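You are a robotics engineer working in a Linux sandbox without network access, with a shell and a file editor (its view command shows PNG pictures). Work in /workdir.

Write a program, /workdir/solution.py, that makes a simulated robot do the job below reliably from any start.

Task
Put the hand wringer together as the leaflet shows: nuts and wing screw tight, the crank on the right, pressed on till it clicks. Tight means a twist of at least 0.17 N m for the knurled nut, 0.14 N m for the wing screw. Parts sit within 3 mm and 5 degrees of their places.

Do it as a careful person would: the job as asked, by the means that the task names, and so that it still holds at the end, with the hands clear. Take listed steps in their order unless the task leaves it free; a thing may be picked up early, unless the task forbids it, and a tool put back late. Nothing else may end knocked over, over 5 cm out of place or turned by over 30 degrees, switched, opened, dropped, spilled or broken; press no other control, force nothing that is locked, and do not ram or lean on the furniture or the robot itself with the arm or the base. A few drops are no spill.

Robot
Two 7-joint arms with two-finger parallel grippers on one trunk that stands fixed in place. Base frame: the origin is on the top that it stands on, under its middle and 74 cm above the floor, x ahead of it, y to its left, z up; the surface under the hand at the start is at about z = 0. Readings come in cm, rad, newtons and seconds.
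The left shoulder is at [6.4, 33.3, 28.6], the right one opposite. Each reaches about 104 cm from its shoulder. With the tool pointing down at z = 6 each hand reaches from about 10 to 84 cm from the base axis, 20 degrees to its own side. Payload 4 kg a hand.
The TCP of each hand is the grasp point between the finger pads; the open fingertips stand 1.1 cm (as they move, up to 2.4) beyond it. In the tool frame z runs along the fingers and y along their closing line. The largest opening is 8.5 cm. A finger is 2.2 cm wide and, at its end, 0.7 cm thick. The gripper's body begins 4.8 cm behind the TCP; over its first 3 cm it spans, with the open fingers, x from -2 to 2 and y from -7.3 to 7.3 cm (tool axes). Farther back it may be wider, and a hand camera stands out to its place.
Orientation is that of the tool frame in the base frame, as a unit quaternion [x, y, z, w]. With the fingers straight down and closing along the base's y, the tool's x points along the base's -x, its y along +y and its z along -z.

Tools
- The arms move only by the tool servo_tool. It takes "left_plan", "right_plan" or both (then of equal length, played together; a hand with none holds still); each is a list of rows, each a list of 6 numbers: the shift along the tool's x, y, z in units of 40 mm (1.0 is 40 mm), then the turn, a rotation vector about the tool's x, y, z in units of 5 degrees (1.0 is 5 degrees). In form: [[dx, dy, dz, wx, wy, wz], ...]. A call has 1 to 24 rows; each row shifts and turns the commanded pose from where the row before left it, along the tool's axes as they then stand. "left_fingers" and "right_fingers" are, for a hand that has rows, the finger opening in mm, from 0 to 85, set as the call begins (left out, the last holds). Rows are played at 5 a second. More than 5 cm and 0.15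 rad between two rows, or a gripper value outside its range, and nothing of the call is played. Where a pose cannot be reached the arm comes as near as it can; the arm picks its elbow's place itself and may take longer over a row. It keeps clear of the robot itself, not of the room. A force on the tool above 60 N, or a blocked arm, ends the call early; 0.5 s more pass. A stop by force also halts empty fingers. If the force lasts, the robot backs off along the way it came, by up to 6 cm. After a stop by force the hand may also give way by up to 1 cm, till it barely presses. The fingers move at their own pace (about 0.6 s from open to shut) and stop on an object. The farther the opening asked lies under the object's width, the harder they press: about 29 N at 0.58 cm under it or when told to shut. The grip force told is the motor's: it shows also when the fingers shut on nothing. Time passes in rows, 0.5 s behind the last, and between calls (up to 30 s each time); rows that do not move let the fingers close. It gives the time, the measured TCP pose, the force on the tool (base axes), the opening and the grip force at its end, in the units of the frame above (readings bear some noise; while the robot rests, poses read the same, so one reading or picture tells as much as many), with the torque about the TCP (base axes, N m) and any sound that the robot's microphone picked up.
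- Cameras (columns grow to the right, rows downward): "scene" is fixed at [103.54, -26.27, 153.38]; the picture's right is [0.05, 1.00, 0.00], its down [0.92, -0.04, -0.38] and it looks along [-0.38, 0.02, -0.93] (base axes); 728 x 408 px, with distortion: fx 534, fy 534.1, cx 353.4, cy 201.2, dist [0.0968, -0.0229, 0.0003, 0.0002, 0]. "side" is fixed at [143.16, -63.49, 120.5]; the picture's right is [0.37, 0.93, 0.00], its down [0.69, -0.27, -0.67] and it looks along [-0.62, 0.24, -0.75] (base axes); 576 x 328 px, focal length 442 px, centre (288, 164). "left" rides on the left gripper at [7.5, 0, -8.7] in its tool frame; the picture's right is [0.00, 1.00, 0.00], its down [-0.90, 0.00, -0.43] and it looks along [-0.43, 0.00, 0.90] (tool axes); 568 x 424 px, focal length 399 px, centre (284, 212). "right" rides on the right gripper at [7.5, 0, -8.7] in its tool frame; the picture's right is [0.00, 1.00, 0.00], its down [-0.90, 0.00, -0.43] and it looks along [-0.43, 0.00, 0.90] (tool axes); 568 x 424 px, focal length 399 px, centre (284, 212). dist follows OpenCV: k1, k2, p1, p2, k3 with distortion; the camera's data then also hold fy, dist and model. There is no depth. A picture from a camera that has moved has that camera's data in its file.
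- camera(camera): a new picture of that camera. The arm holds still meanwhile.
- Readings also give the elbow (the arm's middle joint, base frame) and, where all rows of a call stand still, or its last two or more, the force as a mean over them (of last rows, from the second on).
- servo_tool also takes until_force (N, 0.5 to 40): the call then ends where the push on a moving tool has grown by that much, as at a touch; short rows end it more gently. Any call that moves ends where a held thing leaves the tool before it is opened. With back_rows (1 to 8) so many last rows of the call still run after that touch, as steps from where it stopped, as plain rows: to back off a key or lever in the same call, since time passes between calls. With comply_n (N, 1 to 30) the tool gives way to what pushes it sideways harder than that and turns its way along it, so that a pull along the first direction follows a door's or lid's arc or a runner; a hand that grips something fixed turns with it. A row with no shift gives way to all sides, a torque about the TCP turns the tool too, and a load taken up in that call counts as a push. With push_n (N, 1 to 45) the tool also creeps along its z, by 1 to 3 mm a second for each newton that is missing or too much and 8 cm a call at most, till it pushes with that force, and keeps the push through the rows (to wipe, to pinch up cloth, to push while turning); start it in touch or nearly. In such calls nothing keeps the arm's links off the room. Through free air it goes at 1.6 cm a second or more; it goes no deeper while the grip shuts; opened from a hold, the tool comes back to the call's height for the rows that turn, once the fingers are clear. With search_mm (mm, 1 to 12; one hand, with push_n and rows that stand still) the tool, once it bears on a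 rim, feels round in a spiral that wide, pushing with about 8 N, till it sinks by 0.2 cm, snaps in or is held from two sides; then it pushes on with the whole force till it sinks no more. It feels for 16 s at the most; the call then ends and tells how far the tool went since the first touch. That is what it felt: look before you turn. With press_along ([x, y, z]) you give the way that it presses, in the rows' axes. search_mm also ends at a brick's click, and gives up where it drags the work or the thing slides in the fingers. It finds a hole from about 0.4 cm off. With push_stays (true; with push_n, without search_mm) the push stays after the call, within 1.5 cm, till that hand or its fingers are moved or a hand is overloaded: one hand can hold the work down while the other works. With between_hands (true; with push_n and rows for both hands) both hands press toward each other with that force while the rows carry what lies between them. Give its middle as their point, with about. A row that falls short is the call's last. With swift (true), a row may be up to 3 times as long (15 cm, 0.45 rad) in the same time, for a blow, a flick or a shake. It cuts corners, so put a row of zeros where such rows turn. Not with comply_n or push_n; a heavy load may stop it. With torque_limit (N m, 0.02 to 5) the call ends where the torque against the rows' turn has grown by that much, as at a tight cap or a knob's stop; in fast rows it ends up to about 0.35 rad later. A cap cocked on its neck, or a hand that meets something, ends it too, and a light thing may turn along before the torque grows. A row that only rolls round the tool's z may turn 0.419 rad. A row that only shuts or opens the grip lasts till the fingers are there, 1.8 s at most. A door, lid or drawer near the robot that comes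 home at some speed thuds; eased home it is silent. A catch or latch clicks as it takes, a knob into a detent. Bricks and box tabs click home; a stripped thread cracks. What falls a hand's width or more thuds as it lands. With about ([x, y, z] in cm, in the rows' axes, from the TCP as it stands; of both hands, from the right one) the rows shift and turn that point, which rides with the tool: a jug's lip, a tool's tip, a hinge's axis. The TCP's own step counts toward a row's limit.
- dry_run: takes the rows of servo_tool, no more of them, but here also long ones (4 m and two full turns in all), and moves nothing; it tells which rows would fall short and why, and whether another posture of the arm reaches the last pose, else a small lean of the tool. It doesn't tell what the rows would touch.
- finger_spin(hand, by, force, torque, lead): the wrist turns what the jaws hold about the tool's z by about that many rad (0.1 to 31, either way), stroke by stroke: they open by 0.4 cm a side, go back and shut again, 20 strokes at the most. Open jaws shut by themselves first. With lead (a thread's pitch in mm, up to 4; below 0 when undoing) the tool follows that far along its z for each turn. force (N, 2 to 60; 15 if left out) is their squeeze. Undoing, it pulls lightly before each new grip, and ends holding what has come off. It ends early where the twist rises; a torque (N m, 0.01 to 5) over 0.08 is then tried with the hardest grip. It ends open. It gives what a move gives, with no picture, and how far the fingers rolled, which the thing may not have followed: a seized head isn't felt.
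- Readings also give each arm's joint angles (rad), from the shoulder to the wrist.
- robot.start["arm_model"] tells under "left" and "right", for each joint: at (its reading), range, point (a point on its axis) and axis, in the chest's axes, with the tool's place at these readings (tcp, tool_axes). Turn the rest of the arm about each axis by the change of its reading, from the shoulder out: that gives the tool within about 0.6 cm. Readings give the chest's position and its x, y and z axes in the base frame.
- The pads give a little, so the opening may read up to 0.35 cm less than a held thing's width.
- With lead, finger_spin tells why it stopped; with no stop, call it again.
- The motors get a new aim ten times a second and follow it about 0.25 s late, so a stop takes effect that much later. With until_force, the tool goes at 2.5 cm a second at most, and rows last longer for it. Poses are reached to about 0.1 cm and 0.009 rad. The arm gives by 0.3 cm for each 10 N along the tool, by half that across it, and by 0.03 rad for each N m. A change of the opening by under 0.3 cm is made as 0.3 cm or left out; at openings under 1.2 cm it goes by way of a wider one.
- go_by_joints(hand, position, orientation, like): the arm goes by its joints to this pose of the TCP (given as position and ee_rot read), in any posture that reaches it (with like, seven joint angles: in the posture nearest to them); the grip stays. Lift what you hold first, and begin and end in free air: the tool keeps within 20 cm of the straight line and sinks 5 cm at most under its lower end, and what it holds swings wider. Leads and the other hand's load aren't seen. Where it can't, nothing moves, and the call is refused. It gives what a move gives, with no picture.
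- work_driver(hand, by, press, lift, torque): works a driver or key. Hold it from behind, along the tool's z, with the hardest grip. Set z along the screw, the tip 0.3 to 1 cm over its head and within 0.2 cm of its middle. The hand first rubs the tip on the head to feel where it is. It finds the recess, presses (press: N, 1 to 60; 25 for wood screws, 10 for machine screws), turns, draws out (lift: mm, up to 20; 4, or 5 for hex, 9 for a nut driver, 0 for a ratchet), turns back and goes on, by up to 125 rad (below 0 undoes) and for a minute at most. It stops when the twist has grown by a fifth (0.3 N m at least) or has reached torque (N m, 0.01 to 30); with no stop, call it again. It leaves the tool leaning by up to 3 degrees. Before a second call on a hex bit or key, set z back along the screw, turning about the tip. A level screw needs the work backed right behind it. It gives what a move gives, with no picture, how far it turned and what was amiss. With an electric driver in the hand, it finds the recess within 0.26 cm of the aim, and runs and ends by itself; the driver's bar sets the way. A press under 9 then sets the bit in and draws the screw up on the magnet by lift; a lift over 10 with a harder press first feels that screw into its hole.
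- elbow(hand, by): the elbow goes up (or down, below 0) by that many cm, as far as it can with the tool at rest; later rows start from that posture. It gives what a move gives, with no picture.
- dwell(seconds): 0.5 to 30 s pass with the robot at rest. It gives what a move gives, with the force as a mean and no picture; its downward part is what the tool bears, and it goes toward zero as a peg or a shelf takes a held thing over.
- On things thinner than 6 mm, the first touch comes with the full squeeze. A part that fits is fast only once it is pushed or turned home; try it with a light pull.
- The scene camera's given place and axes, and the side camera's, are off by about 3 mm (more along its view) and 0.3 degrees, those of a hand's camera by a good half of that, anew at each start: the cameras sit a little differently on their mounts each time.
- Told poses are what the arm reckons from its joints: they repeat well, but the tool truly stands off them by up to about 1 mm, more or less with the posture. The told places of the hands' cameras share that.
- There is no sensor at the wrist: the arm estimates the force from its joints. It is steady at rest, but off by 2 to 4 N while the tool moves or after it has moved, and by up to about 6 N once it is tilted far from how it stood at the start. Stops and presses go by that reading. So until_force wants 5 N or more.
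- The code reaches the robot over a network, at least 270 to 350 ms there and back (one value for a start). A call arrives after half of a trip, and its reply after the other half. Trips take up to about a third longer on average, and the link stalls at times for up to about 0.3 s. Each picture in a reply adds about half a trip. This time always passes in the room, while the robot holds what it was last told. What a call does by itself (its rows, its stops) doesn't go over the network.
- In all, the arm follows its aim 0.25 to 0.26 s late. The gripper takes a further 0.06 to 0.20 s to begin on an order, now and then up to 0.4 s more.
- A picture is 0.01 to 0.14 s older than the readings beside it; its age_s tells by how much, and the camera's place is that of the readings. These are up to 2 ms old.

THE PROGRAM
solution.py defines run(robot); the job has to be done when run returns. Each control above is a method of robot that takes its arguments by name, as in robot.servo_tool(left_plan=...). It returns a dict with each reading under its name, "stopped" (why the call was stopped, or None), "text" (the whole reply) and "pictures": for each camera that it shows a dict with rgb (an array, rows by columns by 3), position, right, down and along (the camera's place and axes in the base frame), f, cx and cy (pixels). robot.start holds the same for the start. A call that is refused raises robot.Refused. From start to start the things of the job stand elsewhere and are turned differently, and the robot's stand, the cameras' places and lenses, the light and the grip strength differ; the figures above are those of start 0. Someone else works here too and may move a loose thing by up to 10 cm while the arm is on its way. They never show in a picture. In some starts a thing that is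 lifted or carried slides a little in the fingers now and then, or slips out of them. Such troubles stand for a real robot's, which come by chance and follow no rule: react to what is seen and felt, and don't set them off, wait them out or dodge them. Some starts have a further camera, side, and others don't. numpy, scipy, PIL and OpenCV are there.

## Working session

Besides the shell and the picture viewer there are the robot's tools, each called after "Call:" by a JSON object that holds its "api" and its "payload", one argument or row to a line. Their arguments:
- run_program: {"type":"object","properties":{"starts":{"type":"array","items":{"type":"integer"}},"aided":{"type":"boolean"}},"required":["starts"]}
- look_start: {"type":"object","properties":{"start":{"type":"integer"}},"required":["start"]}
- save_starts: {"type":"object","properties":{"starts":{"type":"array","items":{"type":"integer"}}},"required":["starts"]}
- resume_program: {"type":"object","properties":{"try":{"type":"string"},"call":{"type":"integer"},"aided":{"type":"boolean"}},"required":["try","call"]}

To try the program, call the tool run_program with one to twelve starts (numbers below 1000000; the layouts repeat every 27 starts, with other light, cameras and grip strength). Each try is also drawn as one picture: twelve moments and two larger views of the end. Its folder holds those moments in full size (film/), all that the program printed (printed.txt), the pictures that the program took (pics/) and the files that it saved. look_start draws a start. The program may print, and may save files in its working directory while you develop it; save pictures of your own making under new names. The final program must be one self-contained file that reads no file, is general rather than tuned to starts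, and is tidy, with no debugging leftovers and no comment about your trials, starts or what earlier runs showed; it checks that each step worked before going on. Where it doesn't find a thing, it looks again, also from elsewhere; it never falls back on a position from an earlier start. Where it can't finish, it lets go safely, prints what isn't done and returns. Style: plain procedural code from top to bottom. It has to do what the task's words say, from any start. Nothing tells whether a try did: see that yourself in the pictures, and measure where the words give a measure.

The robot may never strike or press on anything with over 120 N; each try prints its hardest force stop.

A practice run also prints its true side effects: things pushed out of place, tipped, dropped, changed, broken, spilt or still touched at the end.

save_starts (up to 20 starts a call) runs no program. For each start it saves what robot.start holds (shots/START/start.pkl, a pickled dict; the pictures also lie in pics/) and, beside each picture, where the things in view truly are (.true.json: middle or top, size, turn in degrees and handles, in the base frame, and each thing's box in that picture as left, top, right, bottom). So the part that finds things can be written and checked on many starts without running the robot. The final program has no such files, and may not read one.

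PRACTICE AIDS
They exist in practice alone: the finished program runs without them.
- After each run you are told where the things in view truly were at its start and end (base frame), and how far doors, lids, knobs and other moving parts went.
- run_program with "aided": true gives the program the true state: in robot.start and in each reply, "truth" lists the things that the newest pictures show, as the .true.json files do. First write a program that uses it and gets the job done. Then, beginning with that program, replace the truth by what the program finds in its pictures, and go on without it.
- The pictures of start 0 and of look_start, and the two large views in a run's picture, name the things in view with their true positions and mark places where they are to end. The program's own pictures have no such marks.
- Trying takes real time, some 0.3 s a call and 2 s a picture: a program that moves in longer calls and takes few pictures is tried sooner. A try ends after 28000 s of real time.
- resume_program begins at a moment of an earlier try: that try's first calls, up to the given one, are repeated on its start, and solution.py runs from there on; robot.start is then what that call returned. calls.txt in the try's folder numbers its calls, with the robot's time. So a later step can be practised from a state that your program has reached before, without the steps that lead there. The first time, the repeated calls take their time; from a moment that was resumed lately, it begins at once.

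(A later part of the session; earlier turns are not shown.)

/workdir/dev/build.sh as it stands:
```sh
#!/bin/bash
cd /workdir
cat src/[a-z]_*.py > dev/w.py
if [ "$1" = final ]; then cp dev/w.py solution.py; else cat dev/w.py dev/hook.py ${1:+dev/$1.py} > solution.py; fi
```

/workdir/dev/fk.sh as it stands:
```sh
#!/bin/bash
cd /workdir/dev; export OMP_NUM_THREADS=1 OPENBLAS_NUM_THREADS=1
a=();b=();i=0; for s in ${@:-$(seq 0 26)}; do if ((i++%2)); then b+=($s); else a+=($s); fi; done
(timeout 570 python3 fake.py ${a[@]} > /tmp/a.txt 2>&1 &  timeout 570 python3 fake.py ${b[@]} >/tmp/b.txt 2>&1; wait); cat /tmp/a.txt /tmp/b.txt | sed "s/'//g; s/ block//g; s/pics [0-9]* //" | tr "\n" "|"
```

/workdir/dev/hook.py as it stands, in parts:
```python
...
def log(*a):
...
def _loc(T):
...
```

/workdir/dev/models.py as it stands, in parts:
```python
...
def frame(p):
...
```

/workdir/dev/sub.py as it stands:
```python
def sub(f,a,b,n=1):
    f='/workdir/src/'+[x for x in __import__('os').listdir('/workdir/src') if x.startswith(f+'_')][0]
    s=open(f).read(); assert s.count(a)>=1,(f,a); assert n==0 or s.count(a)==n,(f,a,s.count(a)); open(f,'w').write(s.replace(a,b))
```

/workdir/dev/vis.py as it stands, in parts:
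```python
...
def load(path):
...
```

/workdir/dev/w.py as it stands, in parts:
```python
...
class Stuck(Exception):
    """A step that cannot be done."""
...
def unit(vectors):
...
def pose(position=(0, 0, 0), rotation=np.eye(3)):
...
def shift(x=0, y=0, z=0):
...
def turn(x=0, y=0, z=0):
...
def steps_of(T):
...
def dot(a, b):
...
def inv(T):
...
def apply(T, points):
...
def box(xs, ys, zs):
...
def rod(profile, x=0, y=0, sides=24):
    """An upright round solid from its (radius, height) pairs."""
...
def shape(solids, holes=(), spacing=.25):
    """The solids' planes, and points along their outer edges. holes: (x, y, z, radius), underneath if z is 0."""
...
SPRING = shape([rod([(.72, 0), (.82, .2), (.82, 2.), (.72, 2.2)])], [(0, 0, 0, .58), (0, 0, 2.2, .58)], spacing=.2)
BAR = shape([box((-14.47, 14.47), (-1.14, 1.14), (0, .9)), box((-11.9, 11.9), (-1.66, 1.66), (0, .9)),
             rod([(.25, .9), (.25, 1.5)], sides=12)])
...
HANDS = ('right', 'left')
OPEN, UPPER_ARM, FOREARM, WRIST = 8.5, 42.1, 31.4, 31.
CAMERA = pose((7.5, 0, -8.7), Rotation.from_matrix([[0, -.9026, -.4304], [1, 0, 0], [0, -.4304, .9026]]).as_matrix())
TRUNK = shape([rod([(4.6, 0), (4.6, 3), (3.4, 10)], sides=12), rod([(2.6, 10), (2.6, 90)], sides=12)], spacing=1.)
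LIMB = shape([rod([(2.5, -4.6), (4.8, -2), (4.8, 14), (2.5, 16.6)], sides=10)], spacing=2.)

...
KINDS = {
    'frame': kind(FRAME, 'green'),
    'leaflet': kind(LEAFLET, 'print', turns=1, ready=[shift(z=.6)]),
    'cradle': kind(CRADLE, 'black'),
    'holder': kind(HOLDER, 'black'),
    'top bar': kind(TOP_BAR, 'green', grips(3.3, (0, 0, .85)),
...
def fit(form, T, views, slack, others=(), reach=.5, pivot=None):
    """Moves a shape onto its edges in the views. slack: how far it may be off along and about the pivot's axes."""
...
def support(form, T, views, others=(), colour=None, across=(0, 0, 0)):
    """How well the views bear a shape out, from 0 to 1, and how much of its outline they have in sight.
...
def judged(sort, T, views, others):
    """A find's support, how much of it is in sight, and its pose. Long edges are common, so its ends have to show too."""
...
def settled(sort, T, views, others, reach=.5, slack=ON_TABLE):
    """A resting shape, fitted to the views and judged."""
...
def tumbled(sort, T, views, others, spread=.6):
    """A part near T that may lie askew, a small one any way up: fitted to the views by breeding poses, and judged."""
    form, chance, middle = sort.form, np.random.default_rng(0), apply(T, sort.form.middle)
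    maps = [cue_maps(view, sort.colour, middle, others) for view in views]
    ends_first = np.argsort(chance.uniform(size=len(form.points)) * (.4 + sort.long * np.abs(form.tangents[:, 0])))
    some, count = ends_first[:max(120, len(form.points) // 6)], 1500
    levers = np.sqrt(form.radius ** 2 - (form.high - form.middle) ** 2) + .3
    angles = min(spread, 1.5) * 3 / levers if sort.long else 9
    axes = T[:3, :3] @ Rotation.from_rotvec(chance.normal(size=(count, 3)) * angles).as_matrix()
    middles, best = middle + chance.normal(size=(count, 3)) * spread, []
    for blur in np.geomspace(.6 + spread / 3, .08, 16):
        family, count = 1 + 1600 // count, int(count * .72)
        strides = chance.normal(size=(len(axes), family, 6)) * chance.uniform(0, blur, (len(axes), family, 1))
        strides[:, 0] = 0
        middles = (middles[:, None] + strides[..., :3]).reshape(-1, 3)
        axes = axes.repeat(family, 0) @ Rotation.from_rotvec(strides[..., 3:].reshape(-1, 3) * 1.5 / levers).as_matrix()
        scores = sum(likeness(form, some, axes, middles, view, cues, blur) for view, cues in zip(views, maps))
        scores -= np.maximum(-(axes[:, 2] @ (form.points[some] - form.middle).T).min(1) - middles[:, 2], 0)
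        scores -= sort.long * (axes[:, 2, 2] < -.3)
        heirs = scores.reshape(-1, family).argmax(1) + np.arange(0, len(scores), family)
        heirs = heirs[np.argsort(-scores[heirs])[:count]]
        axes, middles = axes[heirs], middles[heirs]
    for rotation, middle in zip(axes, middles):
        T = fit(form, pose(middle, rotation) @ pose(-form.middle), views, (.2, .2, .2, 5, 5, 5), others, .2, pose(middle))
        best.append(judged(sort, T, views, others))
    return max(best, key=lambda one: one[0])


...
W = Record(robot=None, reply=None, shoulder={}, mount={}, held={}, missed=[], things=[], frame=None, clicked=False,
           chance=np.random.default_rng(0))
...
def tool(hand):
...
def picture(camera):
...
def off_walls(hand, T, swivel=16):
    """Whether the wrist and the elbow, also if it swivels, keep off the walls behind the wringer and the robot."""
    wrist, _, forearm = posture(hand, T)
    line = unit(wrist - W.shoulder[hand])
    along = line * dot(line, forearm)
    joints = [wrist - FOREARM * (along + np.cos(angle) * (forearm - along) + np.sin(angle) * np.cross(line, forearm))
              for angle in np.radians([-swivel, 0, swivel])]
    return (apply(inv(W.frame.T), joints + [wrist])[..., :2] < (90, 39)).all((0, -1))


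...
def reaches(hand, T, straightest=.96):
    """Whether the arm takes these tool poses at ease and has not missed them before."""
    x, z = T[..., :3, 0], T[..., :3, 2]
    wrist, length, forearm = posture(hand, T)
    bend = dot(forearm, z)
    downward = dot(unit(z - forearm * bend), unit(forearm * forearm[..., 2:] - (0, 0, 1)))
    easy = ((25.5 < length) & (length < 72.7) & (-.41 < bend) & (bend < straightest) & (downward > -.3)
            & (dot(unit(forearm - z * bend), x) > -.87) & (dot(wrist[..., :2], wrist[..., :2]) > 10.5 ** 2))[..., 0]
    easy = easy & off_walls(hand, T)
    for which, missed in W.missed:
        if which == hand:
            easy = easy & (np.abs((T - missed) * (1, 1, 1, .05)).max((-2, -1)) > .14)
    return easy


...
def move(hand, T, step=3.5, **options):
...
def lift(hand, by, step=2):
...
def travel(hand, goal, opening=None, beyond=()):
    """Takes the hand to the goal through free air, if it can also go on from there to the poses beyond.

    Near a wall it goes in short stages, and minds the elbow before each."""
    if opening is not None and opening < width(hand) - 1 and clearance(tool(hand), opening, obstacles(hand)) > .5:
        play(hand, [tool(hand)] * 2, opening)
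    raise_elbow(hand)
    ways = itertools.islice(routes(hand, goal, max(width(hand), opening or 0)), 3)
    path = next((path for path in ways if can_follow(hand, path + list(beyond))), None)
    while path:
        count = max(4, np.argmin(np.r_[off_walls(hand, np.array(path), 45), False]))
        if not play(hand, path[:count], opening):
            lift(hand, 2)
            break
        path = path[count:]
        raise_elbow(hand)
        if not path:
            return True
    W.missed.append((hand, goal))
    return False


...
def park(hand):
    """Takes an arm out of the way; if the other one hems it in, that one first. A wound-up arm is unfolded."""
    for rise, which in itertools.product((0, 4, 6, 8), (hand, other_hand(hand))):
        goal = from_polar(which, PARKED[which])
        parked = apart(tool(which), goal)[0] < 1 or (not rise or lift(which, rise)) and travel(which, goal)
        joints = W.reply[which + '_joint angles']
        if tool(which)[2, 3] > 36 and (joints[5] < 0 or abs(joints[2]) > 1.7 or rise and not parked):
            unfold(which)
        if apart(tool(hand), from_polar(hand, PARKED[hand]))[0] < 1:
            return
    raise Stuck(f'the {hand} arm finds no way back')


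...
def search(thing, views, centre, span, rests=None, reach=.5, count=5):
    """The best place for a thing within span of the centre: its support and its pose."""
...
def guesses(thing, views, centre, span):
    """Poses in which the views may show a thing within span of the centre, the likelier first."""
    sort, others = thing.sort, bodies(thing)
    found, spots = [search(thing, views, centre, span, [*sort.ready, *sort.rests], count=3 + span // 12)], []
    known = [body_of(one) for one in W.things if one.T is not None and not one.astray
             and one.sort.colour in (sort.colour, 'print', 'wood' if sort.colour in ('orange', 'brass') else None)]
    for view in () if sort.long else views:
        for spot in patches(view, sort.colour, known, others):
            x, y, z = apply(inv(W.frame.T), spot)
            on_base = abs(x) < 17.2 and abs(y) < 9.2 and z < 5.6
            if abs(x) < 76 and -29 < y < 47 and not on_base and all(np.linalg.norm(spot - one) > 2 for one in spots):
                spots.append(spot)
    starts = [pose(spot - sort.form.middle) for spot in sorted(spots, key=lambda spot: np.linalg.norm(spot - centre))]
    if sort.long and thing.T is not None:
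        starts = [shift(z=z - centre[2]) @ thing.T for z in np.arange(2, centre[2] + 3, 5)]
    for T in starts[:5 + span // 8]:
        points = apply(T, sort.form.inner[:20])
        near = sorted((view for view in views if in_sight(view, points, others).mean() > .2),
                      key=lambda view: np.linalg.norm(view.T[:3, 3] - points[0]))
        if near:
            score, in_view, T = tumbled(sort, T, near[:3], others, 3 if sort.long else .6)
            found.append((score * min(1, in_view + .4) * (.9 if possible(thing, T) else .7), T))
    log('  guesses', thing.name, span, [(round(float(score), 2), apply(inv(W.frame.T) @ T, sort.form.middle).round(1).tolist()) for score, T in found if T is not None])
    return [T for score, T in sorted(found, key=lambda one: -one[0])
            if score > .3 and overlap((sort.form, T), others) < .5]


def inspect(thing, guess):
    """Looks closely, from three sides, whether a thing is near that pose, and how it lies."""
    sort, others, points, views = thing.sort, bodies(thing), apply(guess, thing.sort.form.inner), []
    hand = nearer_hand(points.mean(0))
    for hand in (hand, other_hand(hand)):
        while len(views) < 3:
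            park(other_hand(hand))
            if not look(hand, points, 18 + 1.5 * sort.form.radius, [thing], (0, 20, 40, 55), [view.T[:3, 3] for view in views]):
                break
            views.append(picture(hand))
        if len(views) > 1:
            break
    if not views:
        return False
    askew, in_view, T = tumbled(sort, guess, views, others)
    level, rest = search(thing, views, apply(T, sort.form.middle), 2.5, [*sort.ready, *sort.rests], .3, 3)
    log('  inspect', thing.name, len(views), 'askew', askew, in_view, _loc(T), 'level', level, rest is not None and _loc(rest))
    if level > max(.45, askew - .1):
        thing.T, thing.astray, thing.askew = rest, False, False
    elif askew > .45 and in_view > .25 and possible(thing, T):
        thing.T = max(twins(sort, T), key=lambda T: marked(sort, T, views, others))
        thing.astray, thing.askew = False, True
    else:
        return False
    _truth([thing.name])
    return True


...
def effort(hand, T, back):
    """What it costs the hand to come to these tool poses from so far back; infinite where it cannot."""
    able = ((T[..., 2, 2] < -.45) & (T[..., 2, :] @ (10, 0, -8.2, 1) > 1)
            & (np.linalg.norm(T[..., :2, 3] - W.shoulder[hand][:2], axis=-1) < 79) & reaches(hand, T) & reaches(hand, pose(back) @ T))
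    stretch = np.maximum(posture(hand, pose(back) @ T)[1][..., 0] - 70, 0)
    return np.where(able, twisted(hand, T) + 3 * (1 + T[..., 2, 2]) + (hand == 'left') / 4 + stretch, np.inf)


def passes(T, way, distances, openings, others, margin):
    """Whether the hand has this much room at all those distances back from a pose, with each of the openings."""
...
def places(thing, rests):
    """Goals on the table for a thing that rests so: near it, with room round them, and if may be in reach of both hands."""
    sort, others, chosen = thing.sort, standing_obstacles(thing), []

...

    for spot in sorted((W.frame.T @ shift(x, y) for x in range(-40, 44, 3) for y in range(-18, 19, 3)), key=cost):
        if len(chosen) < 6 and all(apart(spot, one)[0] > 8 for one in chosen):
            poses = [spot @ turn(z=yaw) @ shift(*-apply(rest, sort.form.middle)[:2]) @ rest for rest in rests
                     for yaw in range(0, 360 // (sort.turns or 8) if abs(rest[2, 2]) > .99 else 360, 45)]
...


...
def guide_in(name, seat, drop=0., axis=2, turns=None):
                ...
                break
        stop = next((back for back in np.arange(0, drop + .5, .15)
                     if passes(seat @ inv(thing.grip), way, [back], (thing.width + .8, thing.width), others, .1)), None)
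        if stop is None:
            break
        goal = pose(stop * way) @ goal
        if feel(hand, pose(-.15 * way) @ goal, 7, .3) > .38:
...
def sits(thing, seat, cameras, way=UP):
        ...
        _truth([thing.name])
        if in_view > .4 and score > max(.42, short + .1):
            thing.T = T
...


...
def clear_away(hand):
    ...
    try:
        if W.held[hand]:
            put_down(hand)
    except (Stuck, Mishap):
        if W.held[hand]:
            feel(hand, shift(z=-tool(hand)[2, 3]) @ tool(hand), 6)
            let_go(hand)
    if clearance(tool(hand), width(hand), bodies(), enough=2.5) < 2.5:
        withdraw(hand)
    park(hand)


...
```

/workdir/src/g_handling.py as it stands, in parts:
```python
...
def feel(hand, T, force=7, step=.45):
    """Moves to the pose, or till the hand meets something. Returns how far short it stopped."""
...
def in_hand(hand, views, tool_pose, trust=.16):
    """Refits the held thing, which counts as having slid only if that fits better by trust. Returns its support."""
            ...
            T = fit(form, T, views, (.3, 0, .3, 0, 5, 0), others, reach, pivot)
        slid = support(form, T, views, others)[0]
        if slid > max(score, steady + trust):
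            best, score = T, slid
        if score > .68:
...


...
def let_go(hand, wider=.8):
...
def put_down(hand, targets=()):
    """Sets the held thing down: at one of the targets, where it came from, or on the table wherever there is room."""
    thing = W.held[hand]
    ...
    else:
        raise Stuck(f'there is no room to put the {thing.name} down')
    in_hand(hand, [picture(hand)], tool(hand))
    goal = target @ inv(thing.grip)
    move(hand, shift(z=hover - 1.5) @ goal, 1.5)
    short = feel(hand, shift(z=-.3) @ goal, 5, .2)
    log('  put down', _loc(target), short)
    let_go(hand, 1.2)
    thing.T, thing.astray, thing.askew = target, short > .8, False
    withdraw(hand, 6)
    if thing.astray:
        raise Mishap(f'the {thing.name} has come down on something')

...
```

View /workdir/v/a.png

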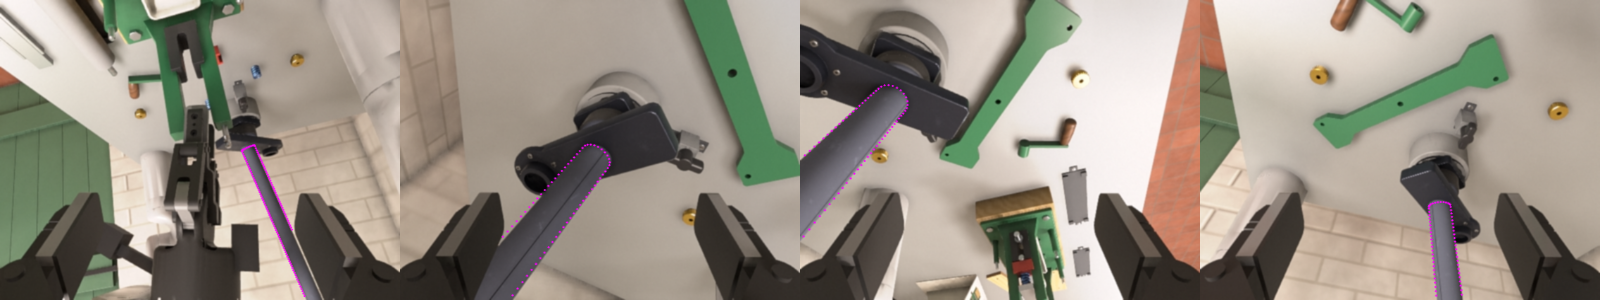

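```bash
cd /workdir/dev; cat > t_edit.py <<'EOF'
from sub import sub
sub('b', "box((-11.9, 11.9), (-1.66, 1.66), (0, .9)),", "box((-11.9, 11.9), (-1.66, 1.66), (.22, .68)),")
sub('b', """TRUNK = shape([rod([(4.6, 0), (4.6, 3), (3.4, 10)], sides=12), rod([(2.6, 10), (2.6, 90)], sides=12)], spacing=1.)
""", """POLE = shift(-.3, 0, 11) @ turn(y=-14.7)
TRUNK = shape([rod([(4.6, 0), (4.6, 3), (3.4, 10)], sides=12), apply(POLE, box((-9, 5.5), (-2.7, 2.7), (-2.5, 0))),
               apply(POLE, rod([(2.4, 0), (2.4, 80)], sides=12))], spacing=1.)
""")
sub('d', '''    """Whether the wrist and the elbow, also if it swivels, keep off the walls behind the wringer and the robot."""''',
 '''    """Whether the forearm, also if the elbow swivels, keeps off the trunk and the walls behind the wringer and the robot."""''')
sub('d', """    joints = [wrist - FOREARM * (along + np.cos(angle) * (forearm - along) + np.sin(angle) * np.cross(line, forearm))
              for angle in np.radians([-swivel, 0, swivel])]
    return (apply(inv(W.frame.T), joints + [wrist])[..., :2] < (90, 39)).all((0, -1))
""", """    ways = [along + np.cos(angle) * (forearm - along) + np.sin(angle) * np.cross(line, forearm)
            for angle in np.radians([-swivel, 0, swivel])]
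    points = [wrist - back * way for way in ways for back in np.linspace(0, FOREARM, 5)]
    return ((apply(inv(W.frame.T), points)[..., :2] < (90, 39)).all(-1)
            & (np.linalg.norm(apply(inv(POLE), points)[..., :2], axis=-1) > 10)).all(0)
""")
sub('d', """(dot(unit(forearm - z * bend), x) > -.87) & (dot(wrist[..., :2], wrist[..., :2]) > 10.5 ** 2))[..., 0]
    easy = easy & off_walls(hand, T)""", """(dot(unit(forearm - z * bend), x) > -.87))[..., 0] & off_walls(hand, T)""")
sub('d', "            lift(hand, 2)\n", "            lift(hand, 2, .5)\n")
sub('d', "(not rise or lift(which, rise))", "(not rise or lift(which, rise, .5))")
sub('f', "axis=-1) < 79)", "axis=-1) < 83)")
sub('f', """    for spot in sorted((W.frame.T @ shift(x, y) for x in range(-40, 44, 3) for y in range(-18, 19, 3)), key=cost):
        if len(chosen) < 6 and""", """    for spot in sorted((W.frame.T @ shift(x, y) for x in range(-40, 44, 3) for y in range(-18, 19, 3)), key=cost):
        cramped = spot[0, 3] < 10 or min(np.linalg.norm((spot[:3, 3] - W.shoulder[hand])[:2]) for hand in HANDS) < 26
        if len(chosen) < 6 and not cramped and""")
# tumbled
sub('c', """    for rotation, middle in zip(axes, middles):
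        T = fit(form, pose(middle, rotation) @ pose(-form.middle), views, (.2, .2, .2, 5, 5, 5), others, .2, pose(middle))
        best.append(judged(sort, T, views, others))
    return max(best, key=lambda one: one[0])
""", """    starts = [pose(middle, rotation) for rotation, middle in zip(axes, middles)]
    for _ in range(3 if sort.long and spread < 1 else 1):
        best += [judged(sort, fit(form, T @ pose(-form.middle), views, (.25, .25, .25, 6, 4, 4), others, .2 + sort.long / 8, T),
                        views, others) for T in starts]
        best = [max(best, key=lambda one: one[0] - sort.long * min(.1, np.arccos(np.clip(one[2][2, 2], -1, 1)) / 6))]
        starts = [shift(z=z) @ best[0][2] @ pose(form.middle) @ turn(x=roll) for roll in range(-24, 25, 12) for z in (-.5, 0, .5)]
    return best[0]
""")
sub('e', """    log('  guesses'""", """    if thing.T is not None:
        found.append(settled(sort, thing.T, views, others, slack=(.5, .5, .5, 3, 3, 3))[::2])
    log('  guesses'""")
sub('e', "elif askew > .45 and", "elif askew > (.65 if sort.long else .45) and")
sub('h', "score > max(.42, short + .1):", "score > max(.42, short + .1 * (score < .7)):")
sub('h', """        stop = next((back for back in np.arange(0, drop + .5, .15)
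                     if passes(seat @ inv(thing.grip), way, [back], (thing.width + .8, thing.width), others, .1)), None)
        if stop is None:
            break
""", """        stop = next((back for back in np.arange(0, drop + .5, .15)
                     if passes(seat @ inv(thing.grip), way, [back], (thing.width + .8, thing.width), others, .1)), drop)
""")
sub('g', """        slid = support(form, T, views, others)[0]
        if slid > max(score, steady + trust):
""", """        slid, step = support(form, T, views, others)[0], steps_of(inv(pivot) @ T @ inv(tool_pose @ thing.grip) @ pivot)
        doubt = min(.2, max(-step[2], 0) / 2 + abs(step[4]) / 50) + (abs(step[2]) > 1) + (len(views) < 2) / 6
        if slid > max(score, steady + trust + doubt):
""")
sub('g', """    else:
        raise Stuck(f'there is no room to put the {thing.name} down')
    in_hand(hand, [picture(hand)], tool(hand))
    goal = target @ inv(thing.grip)
    move(hand, shift(z=hover - 1.5) @ goal, 1.5)
    short = feel(hand, shift(z=-.3) @ goal, 5, .2)
    log('  put down', _loc(target), short)
    let_go(hand, 1.2)
    thing.T, thing.astray, thing.askew = target, short > .8, False
""", """    else:
        target, hover = shift(z=-apply(thing.T, thing.sort.form.corners)[:, 2].min()) @ thing.T, None
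    in_hand(hand, [picture(hand)], tool(hand))
    goal = target @ inv(thing.grip)
    if hover:
        move(hand, shift(z=hover - 1.5) @ goal, 1.5)
    short = feel(hand, shift(z=-.3) @ goal, 5, .2)
    log('  put down', _loc(target), short)
    let_go(hand, 1.2)
    thing.T, thing.astray, thing.askew = shift(z=max(short - .4, 0) * (short > .8)) @ target, short > .8 or not hover, False
""")
sub('g', '''where it came from, or on the table wherever there is room."""''', '''where it came from, wherever there is room, or else right here."""''')
sub('z', """    try:
        if W.held[hand]:
            put_down(hand)
    except (Stuck, Mishap):
        if W.held[hand]:
            feel(hand, shift(z=-tool(hand)[2, 3]) @ tool(hand), 6)
            let_go(hand)
""", """    if W.held[hand]:
        with suppress(Mishap):
            put_down(hand)
""")
EOF
python3 t_edit.py; cd ..; dev/build.sh x_a; grep -n "put_down(hand, targets" -A32 src/g_handling.py | head -5; time dev/fk.sh
```

```text
107:def put_down(hand, targets=()):
108-    """Sets the held thing down: at one of the targets, where it came from, wherever there is room, or else right here."""
109-    thing = W.held[hand]
110-    park(other_hand(hand))
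111-    as_held = turn(z=-bearing_of(thing.T[:, 0])) @ pose(rotation=thing.T[:3, :3])
0 ok sim 1073 cpu 56 [r:bearing, r:spring]|2 ok sim 1085 cpu 48 [r:pressure, r:spring]|4 ok sim 1071 cpu 48 [r:bearing, r:bearing, r:spring]|6 ok sim 1087 cpu 48 [r:pressure, r:spring]|8 step 8 AttributeError("types.SimpleNamespace object has no attribute image")(535, edge_pixels) sim 517 cpu 47 [r:spring]|10 ok sim 1054 cpu 49 [r:pressure]|12 ok sim 1082 cpu 53 [r:pressure, r:spring]|14 ok sim 1113 cpu 55 [r:bearing, r:pressure, r:spring]|16 ok sim 1143 cpu 51 [r:bearing, r:pressure, r:spring]|18 ok sim 1043 cpu 52 [r:spring]|20 ok sim 1064 cpu 49 [r:pressure, r:spring]|1 ok sim 1015 cpu 53 []|3 ok sim 1067 cpu 53 [r:pressure]|5 ok sim 1054 cpu 52 [r:bearing]|7 ok sim 1107 cpu 50 [r:pressure, r:spring, r:spring]|9 ok sim 1048 cpu 50 [r:spring]|11 ok sim 1103 cpu 46 [r:bearing, r:spring]|13 ok sim 1064 cpu 48 [r:pressure]|15 ok sim 1120 cpu 51 [r:pressure, r:spring, r:spring]|17 ok sim 1055 cpu 48 [r:pressure]|19 ok sim 1162 cpu 44 [r:pressure, r:spring]|21 ok sim 1130 cpu 47 [r:pressure, r:spring, r:spring]|
real	9m30.029s
user	18m49.236s
sys	0m0.909s
```

```bash
cd /workdir; cd dev; (V=1 timeout 300 python3 fake.py 8 > /tmp/c.txt 2>&1 &  timeout 400 python3 fake.py 22 23 24 25 26 > /tmp/d.txt 2>&1; wait); grep -v "entry\|error\|stop\|in hand" /tmp/c.txt | tail -12 | cut -c1-160; cat /tmp/d.txt | cut -c1-160
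```

```text
plan pressure block right 1.0 [29.28  0.62  2.82] [ 180.   12. -118.]
===== 6 ('pressure block',)
plan pressure block left 0.0 [21.04  7.09  2.86] [180.   0.  66.]
===== 7 ('spring',)
relay spring left 0.0 [24.15 -1.11  3.42] [180.   0. 143.]
  put down [41. -3.  0.] [  0.   0. -15.] 9.930136612989092e-16
plan spring right 0.0 [41.   -3.    3.42] [180.   0. -75.]
===== 8 ('spring',)
none spring
rescue spring right 1.7 -0.3999999999999997
  put down [41. -3.  0.] [ 0.  0. 90.] 2.5121479338940403e-15
8 step 8 AttributeError("'types.SimpleNamespace' object has no attribute 'image'")(535, 'edge_pixels') sim 517 pics 46 cpu 43 []
22 ok sim 1098 pics 103 cpu 47 ['r:pressure block', 'r:spring']
23 ok sim 1077 pics 102 cpu 50 ['r:pressure block', 'r:spring']
24 ok sim 1097 pics 103 cpu 46 ['r:bearing block', 'r:spring']
25 ok sim 1006 pics 99 cpu 42 []
26 ok sim 1094 pics 103 cpu 45 ['r:spring', 'r:spring']
```

```bash
cd /workdir/dev; echo "w.inspect=lambda *a:True" >> fake_more.py; cat > t_tmp.py <<'EOF'
from dv import *
import w
from w import *
for c in pickle.load(open('/tmp/long.pkl','rb')):
    sort=KINDS[c['name']];form=sort.form;others=[(KINDS[n].form,T) for n,T in c['others']];views=c['views'];t=c['truth']
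    t0=time.time();s,v,T=tumbled(sort,c['T'],views,others)
    print(c['tag'],c['name'][-7:],'tilt',t['tilt'],'was',c['score'],f"now {s:.2f} {(c['F'][:3,:3].T@(np.array(t['centre'])-apply(T,form.middle))).round(1)} t{np.degrees(np.arccos(T[2,2])):.0f}",f'{time.time()-t0:.1f}s')
EOF
python3 t_tmp.py; timeout 200 python3 fake.py 8 | cut -c1-150
```

```text
28@554 ure bar tilt 0 was 0.92 now 0.94 [ 0.1 -0.   0.1] t1 5.9s
28@594 ure bar tilt 3 was 0.84 now 0.94 [ 0.1 -0.1 -0.1] t3 6.3s
28@612 ure bar tilt 0 was 0.76 now 0.96 [ 0.1 -0.  -0. ] t7 6.0s
28@662 ure bar tilt 2 was 0.82 now 0.94 [ 0. -0.  0.] t2 5.9s
29@585 ure bar tilt 2 was 0.78 now 0.88 [-0. -0. -0.] t3 5.6s
29@637 ure bar tilt 1 was 0.55 now 0.57 [3.3 2.6 2.2] t88 6.0s
31@917 d board tilt 0 was 0.9 now 0.92 [-0.  -0.1  0.2] t1 3.8s
32@66 rip pan tilt 90 was 0.81 now 0.82 [ 0.  -0.1  0. ] t89 4.2s
32@84 rip pan tilt 7 was 0.76 now 0.81 [-0.  -0.1  0. ] t13 4.8s
34@75 rip pan tilt 0 was 0.66 now 0.66 [-0.2 -0.1  0. ] t2 4.8s
34@662 ure bar tilt 6 was 0.5 now 0.74 [-0.   0.2 -0.1] t10 6.7s
34@680 ure bar tilt 7 was 0.47 now 0.61 [ 0.8 -1.1  2.3] t7 6.8s
34@703 ure bar tilt 7 was 0.8 now 0.84 [-0.1 -0.  -0.5] t15 7.3s
34@732 ure bar tilt 7 was 0.59 now 0.86 [-0.1 -0.1 -0.5] t11 6.9s
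34@890 top bar tilt 180 was 0.53 now 0.57 [-0.   0.2 -1.2] t5 4.9s
34@921 top bar tilt 180 was 0.73 now 0.69 [-0.1  0.  -0.9] t2 4.5s
8 ok sim 1103 pics 103 cpu 57 ['r:spring']
```

```bash
cd /workdir; python3 - <<'EOF'
import glob,re
n=0;picks=0
for f in sorted(glob.glob('runs/0[12]*/log.txt')):
    L=open(f).read().split('\n');out=[]
    lifts=sum("'until_force': 20" in l for l in L)
    for i,l in enumerate(L):
        if 'left the tool' in l or ('MISHAP' in l and 'slipped' in l and not any('INJECT' in k or 'left the tool' in k for k in L[i-3:i])):
            k=next((j for j in range(i,-1,-1) if "'until_force': 20" in L[j]),None)
            name=next((re.search(r'the (.*) has slipped',x).group(1) for x in L[i:i+3] if 'has slipped' in x),'?')
            src=next(x for x in L[i::-1] if re.match(r'(p\d+)*#\d+ [\d.]+ ',x))
            t=lambda x:float(re.match(r'(?:p\d+)*#\d+ ([\d.]+)',x).group(1))
            z=re.search(r'\} \[(.*?)\]',src)
            out.append(f"{name[-7:]} +{t(src)-t(L[k]) if k else 0:.0f}s z{float(z.group(1).split()[2]) if z else 0:.0f}")
    if lifts>3: print(f.split('/')[1],lifts,out)
EOF
```

```text
018_start4 17 []
018_start9 8 ['spring +0s z7']
026_start13 20 []
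026_start15 20 []
026_start16 19 ['e block +4s z10', 'spring +6s z8', 'spring +5s z6']
026_start17 22 []
026_start18 14 ['ure bar +4s z19']
026_start19 13 ['ust pad +2s z8']
026_start22 20 []
029_start27 28 []
029_start28 39 ['e block +9s z8', 'spring +3s z9', 'top bar +0s z7', 'top bar +0s z5', 'led nut +0s z6', 'led nut +0s z6']
029_start29 19 []
029_start30 13 ['e block +22s z23']
029_start31 30 ['rip pan +3s z7', 'e block +0s z7', 'spring +46s z28', 'top bar +3s z7', 'd board +0s z6', 'd board +3s z8']
029_start33 5 []
029_start34 24 []
```

```bash
cd /workdir; echo '{"drop":0.25}' > dev/cfg.json; dev/build.sh x_a; python3 -m pyflakes dev/w.py 2>/dev/null | grep -v "log\|_loc\|_dv\|_truth" | head
```

```text
(no output)
```

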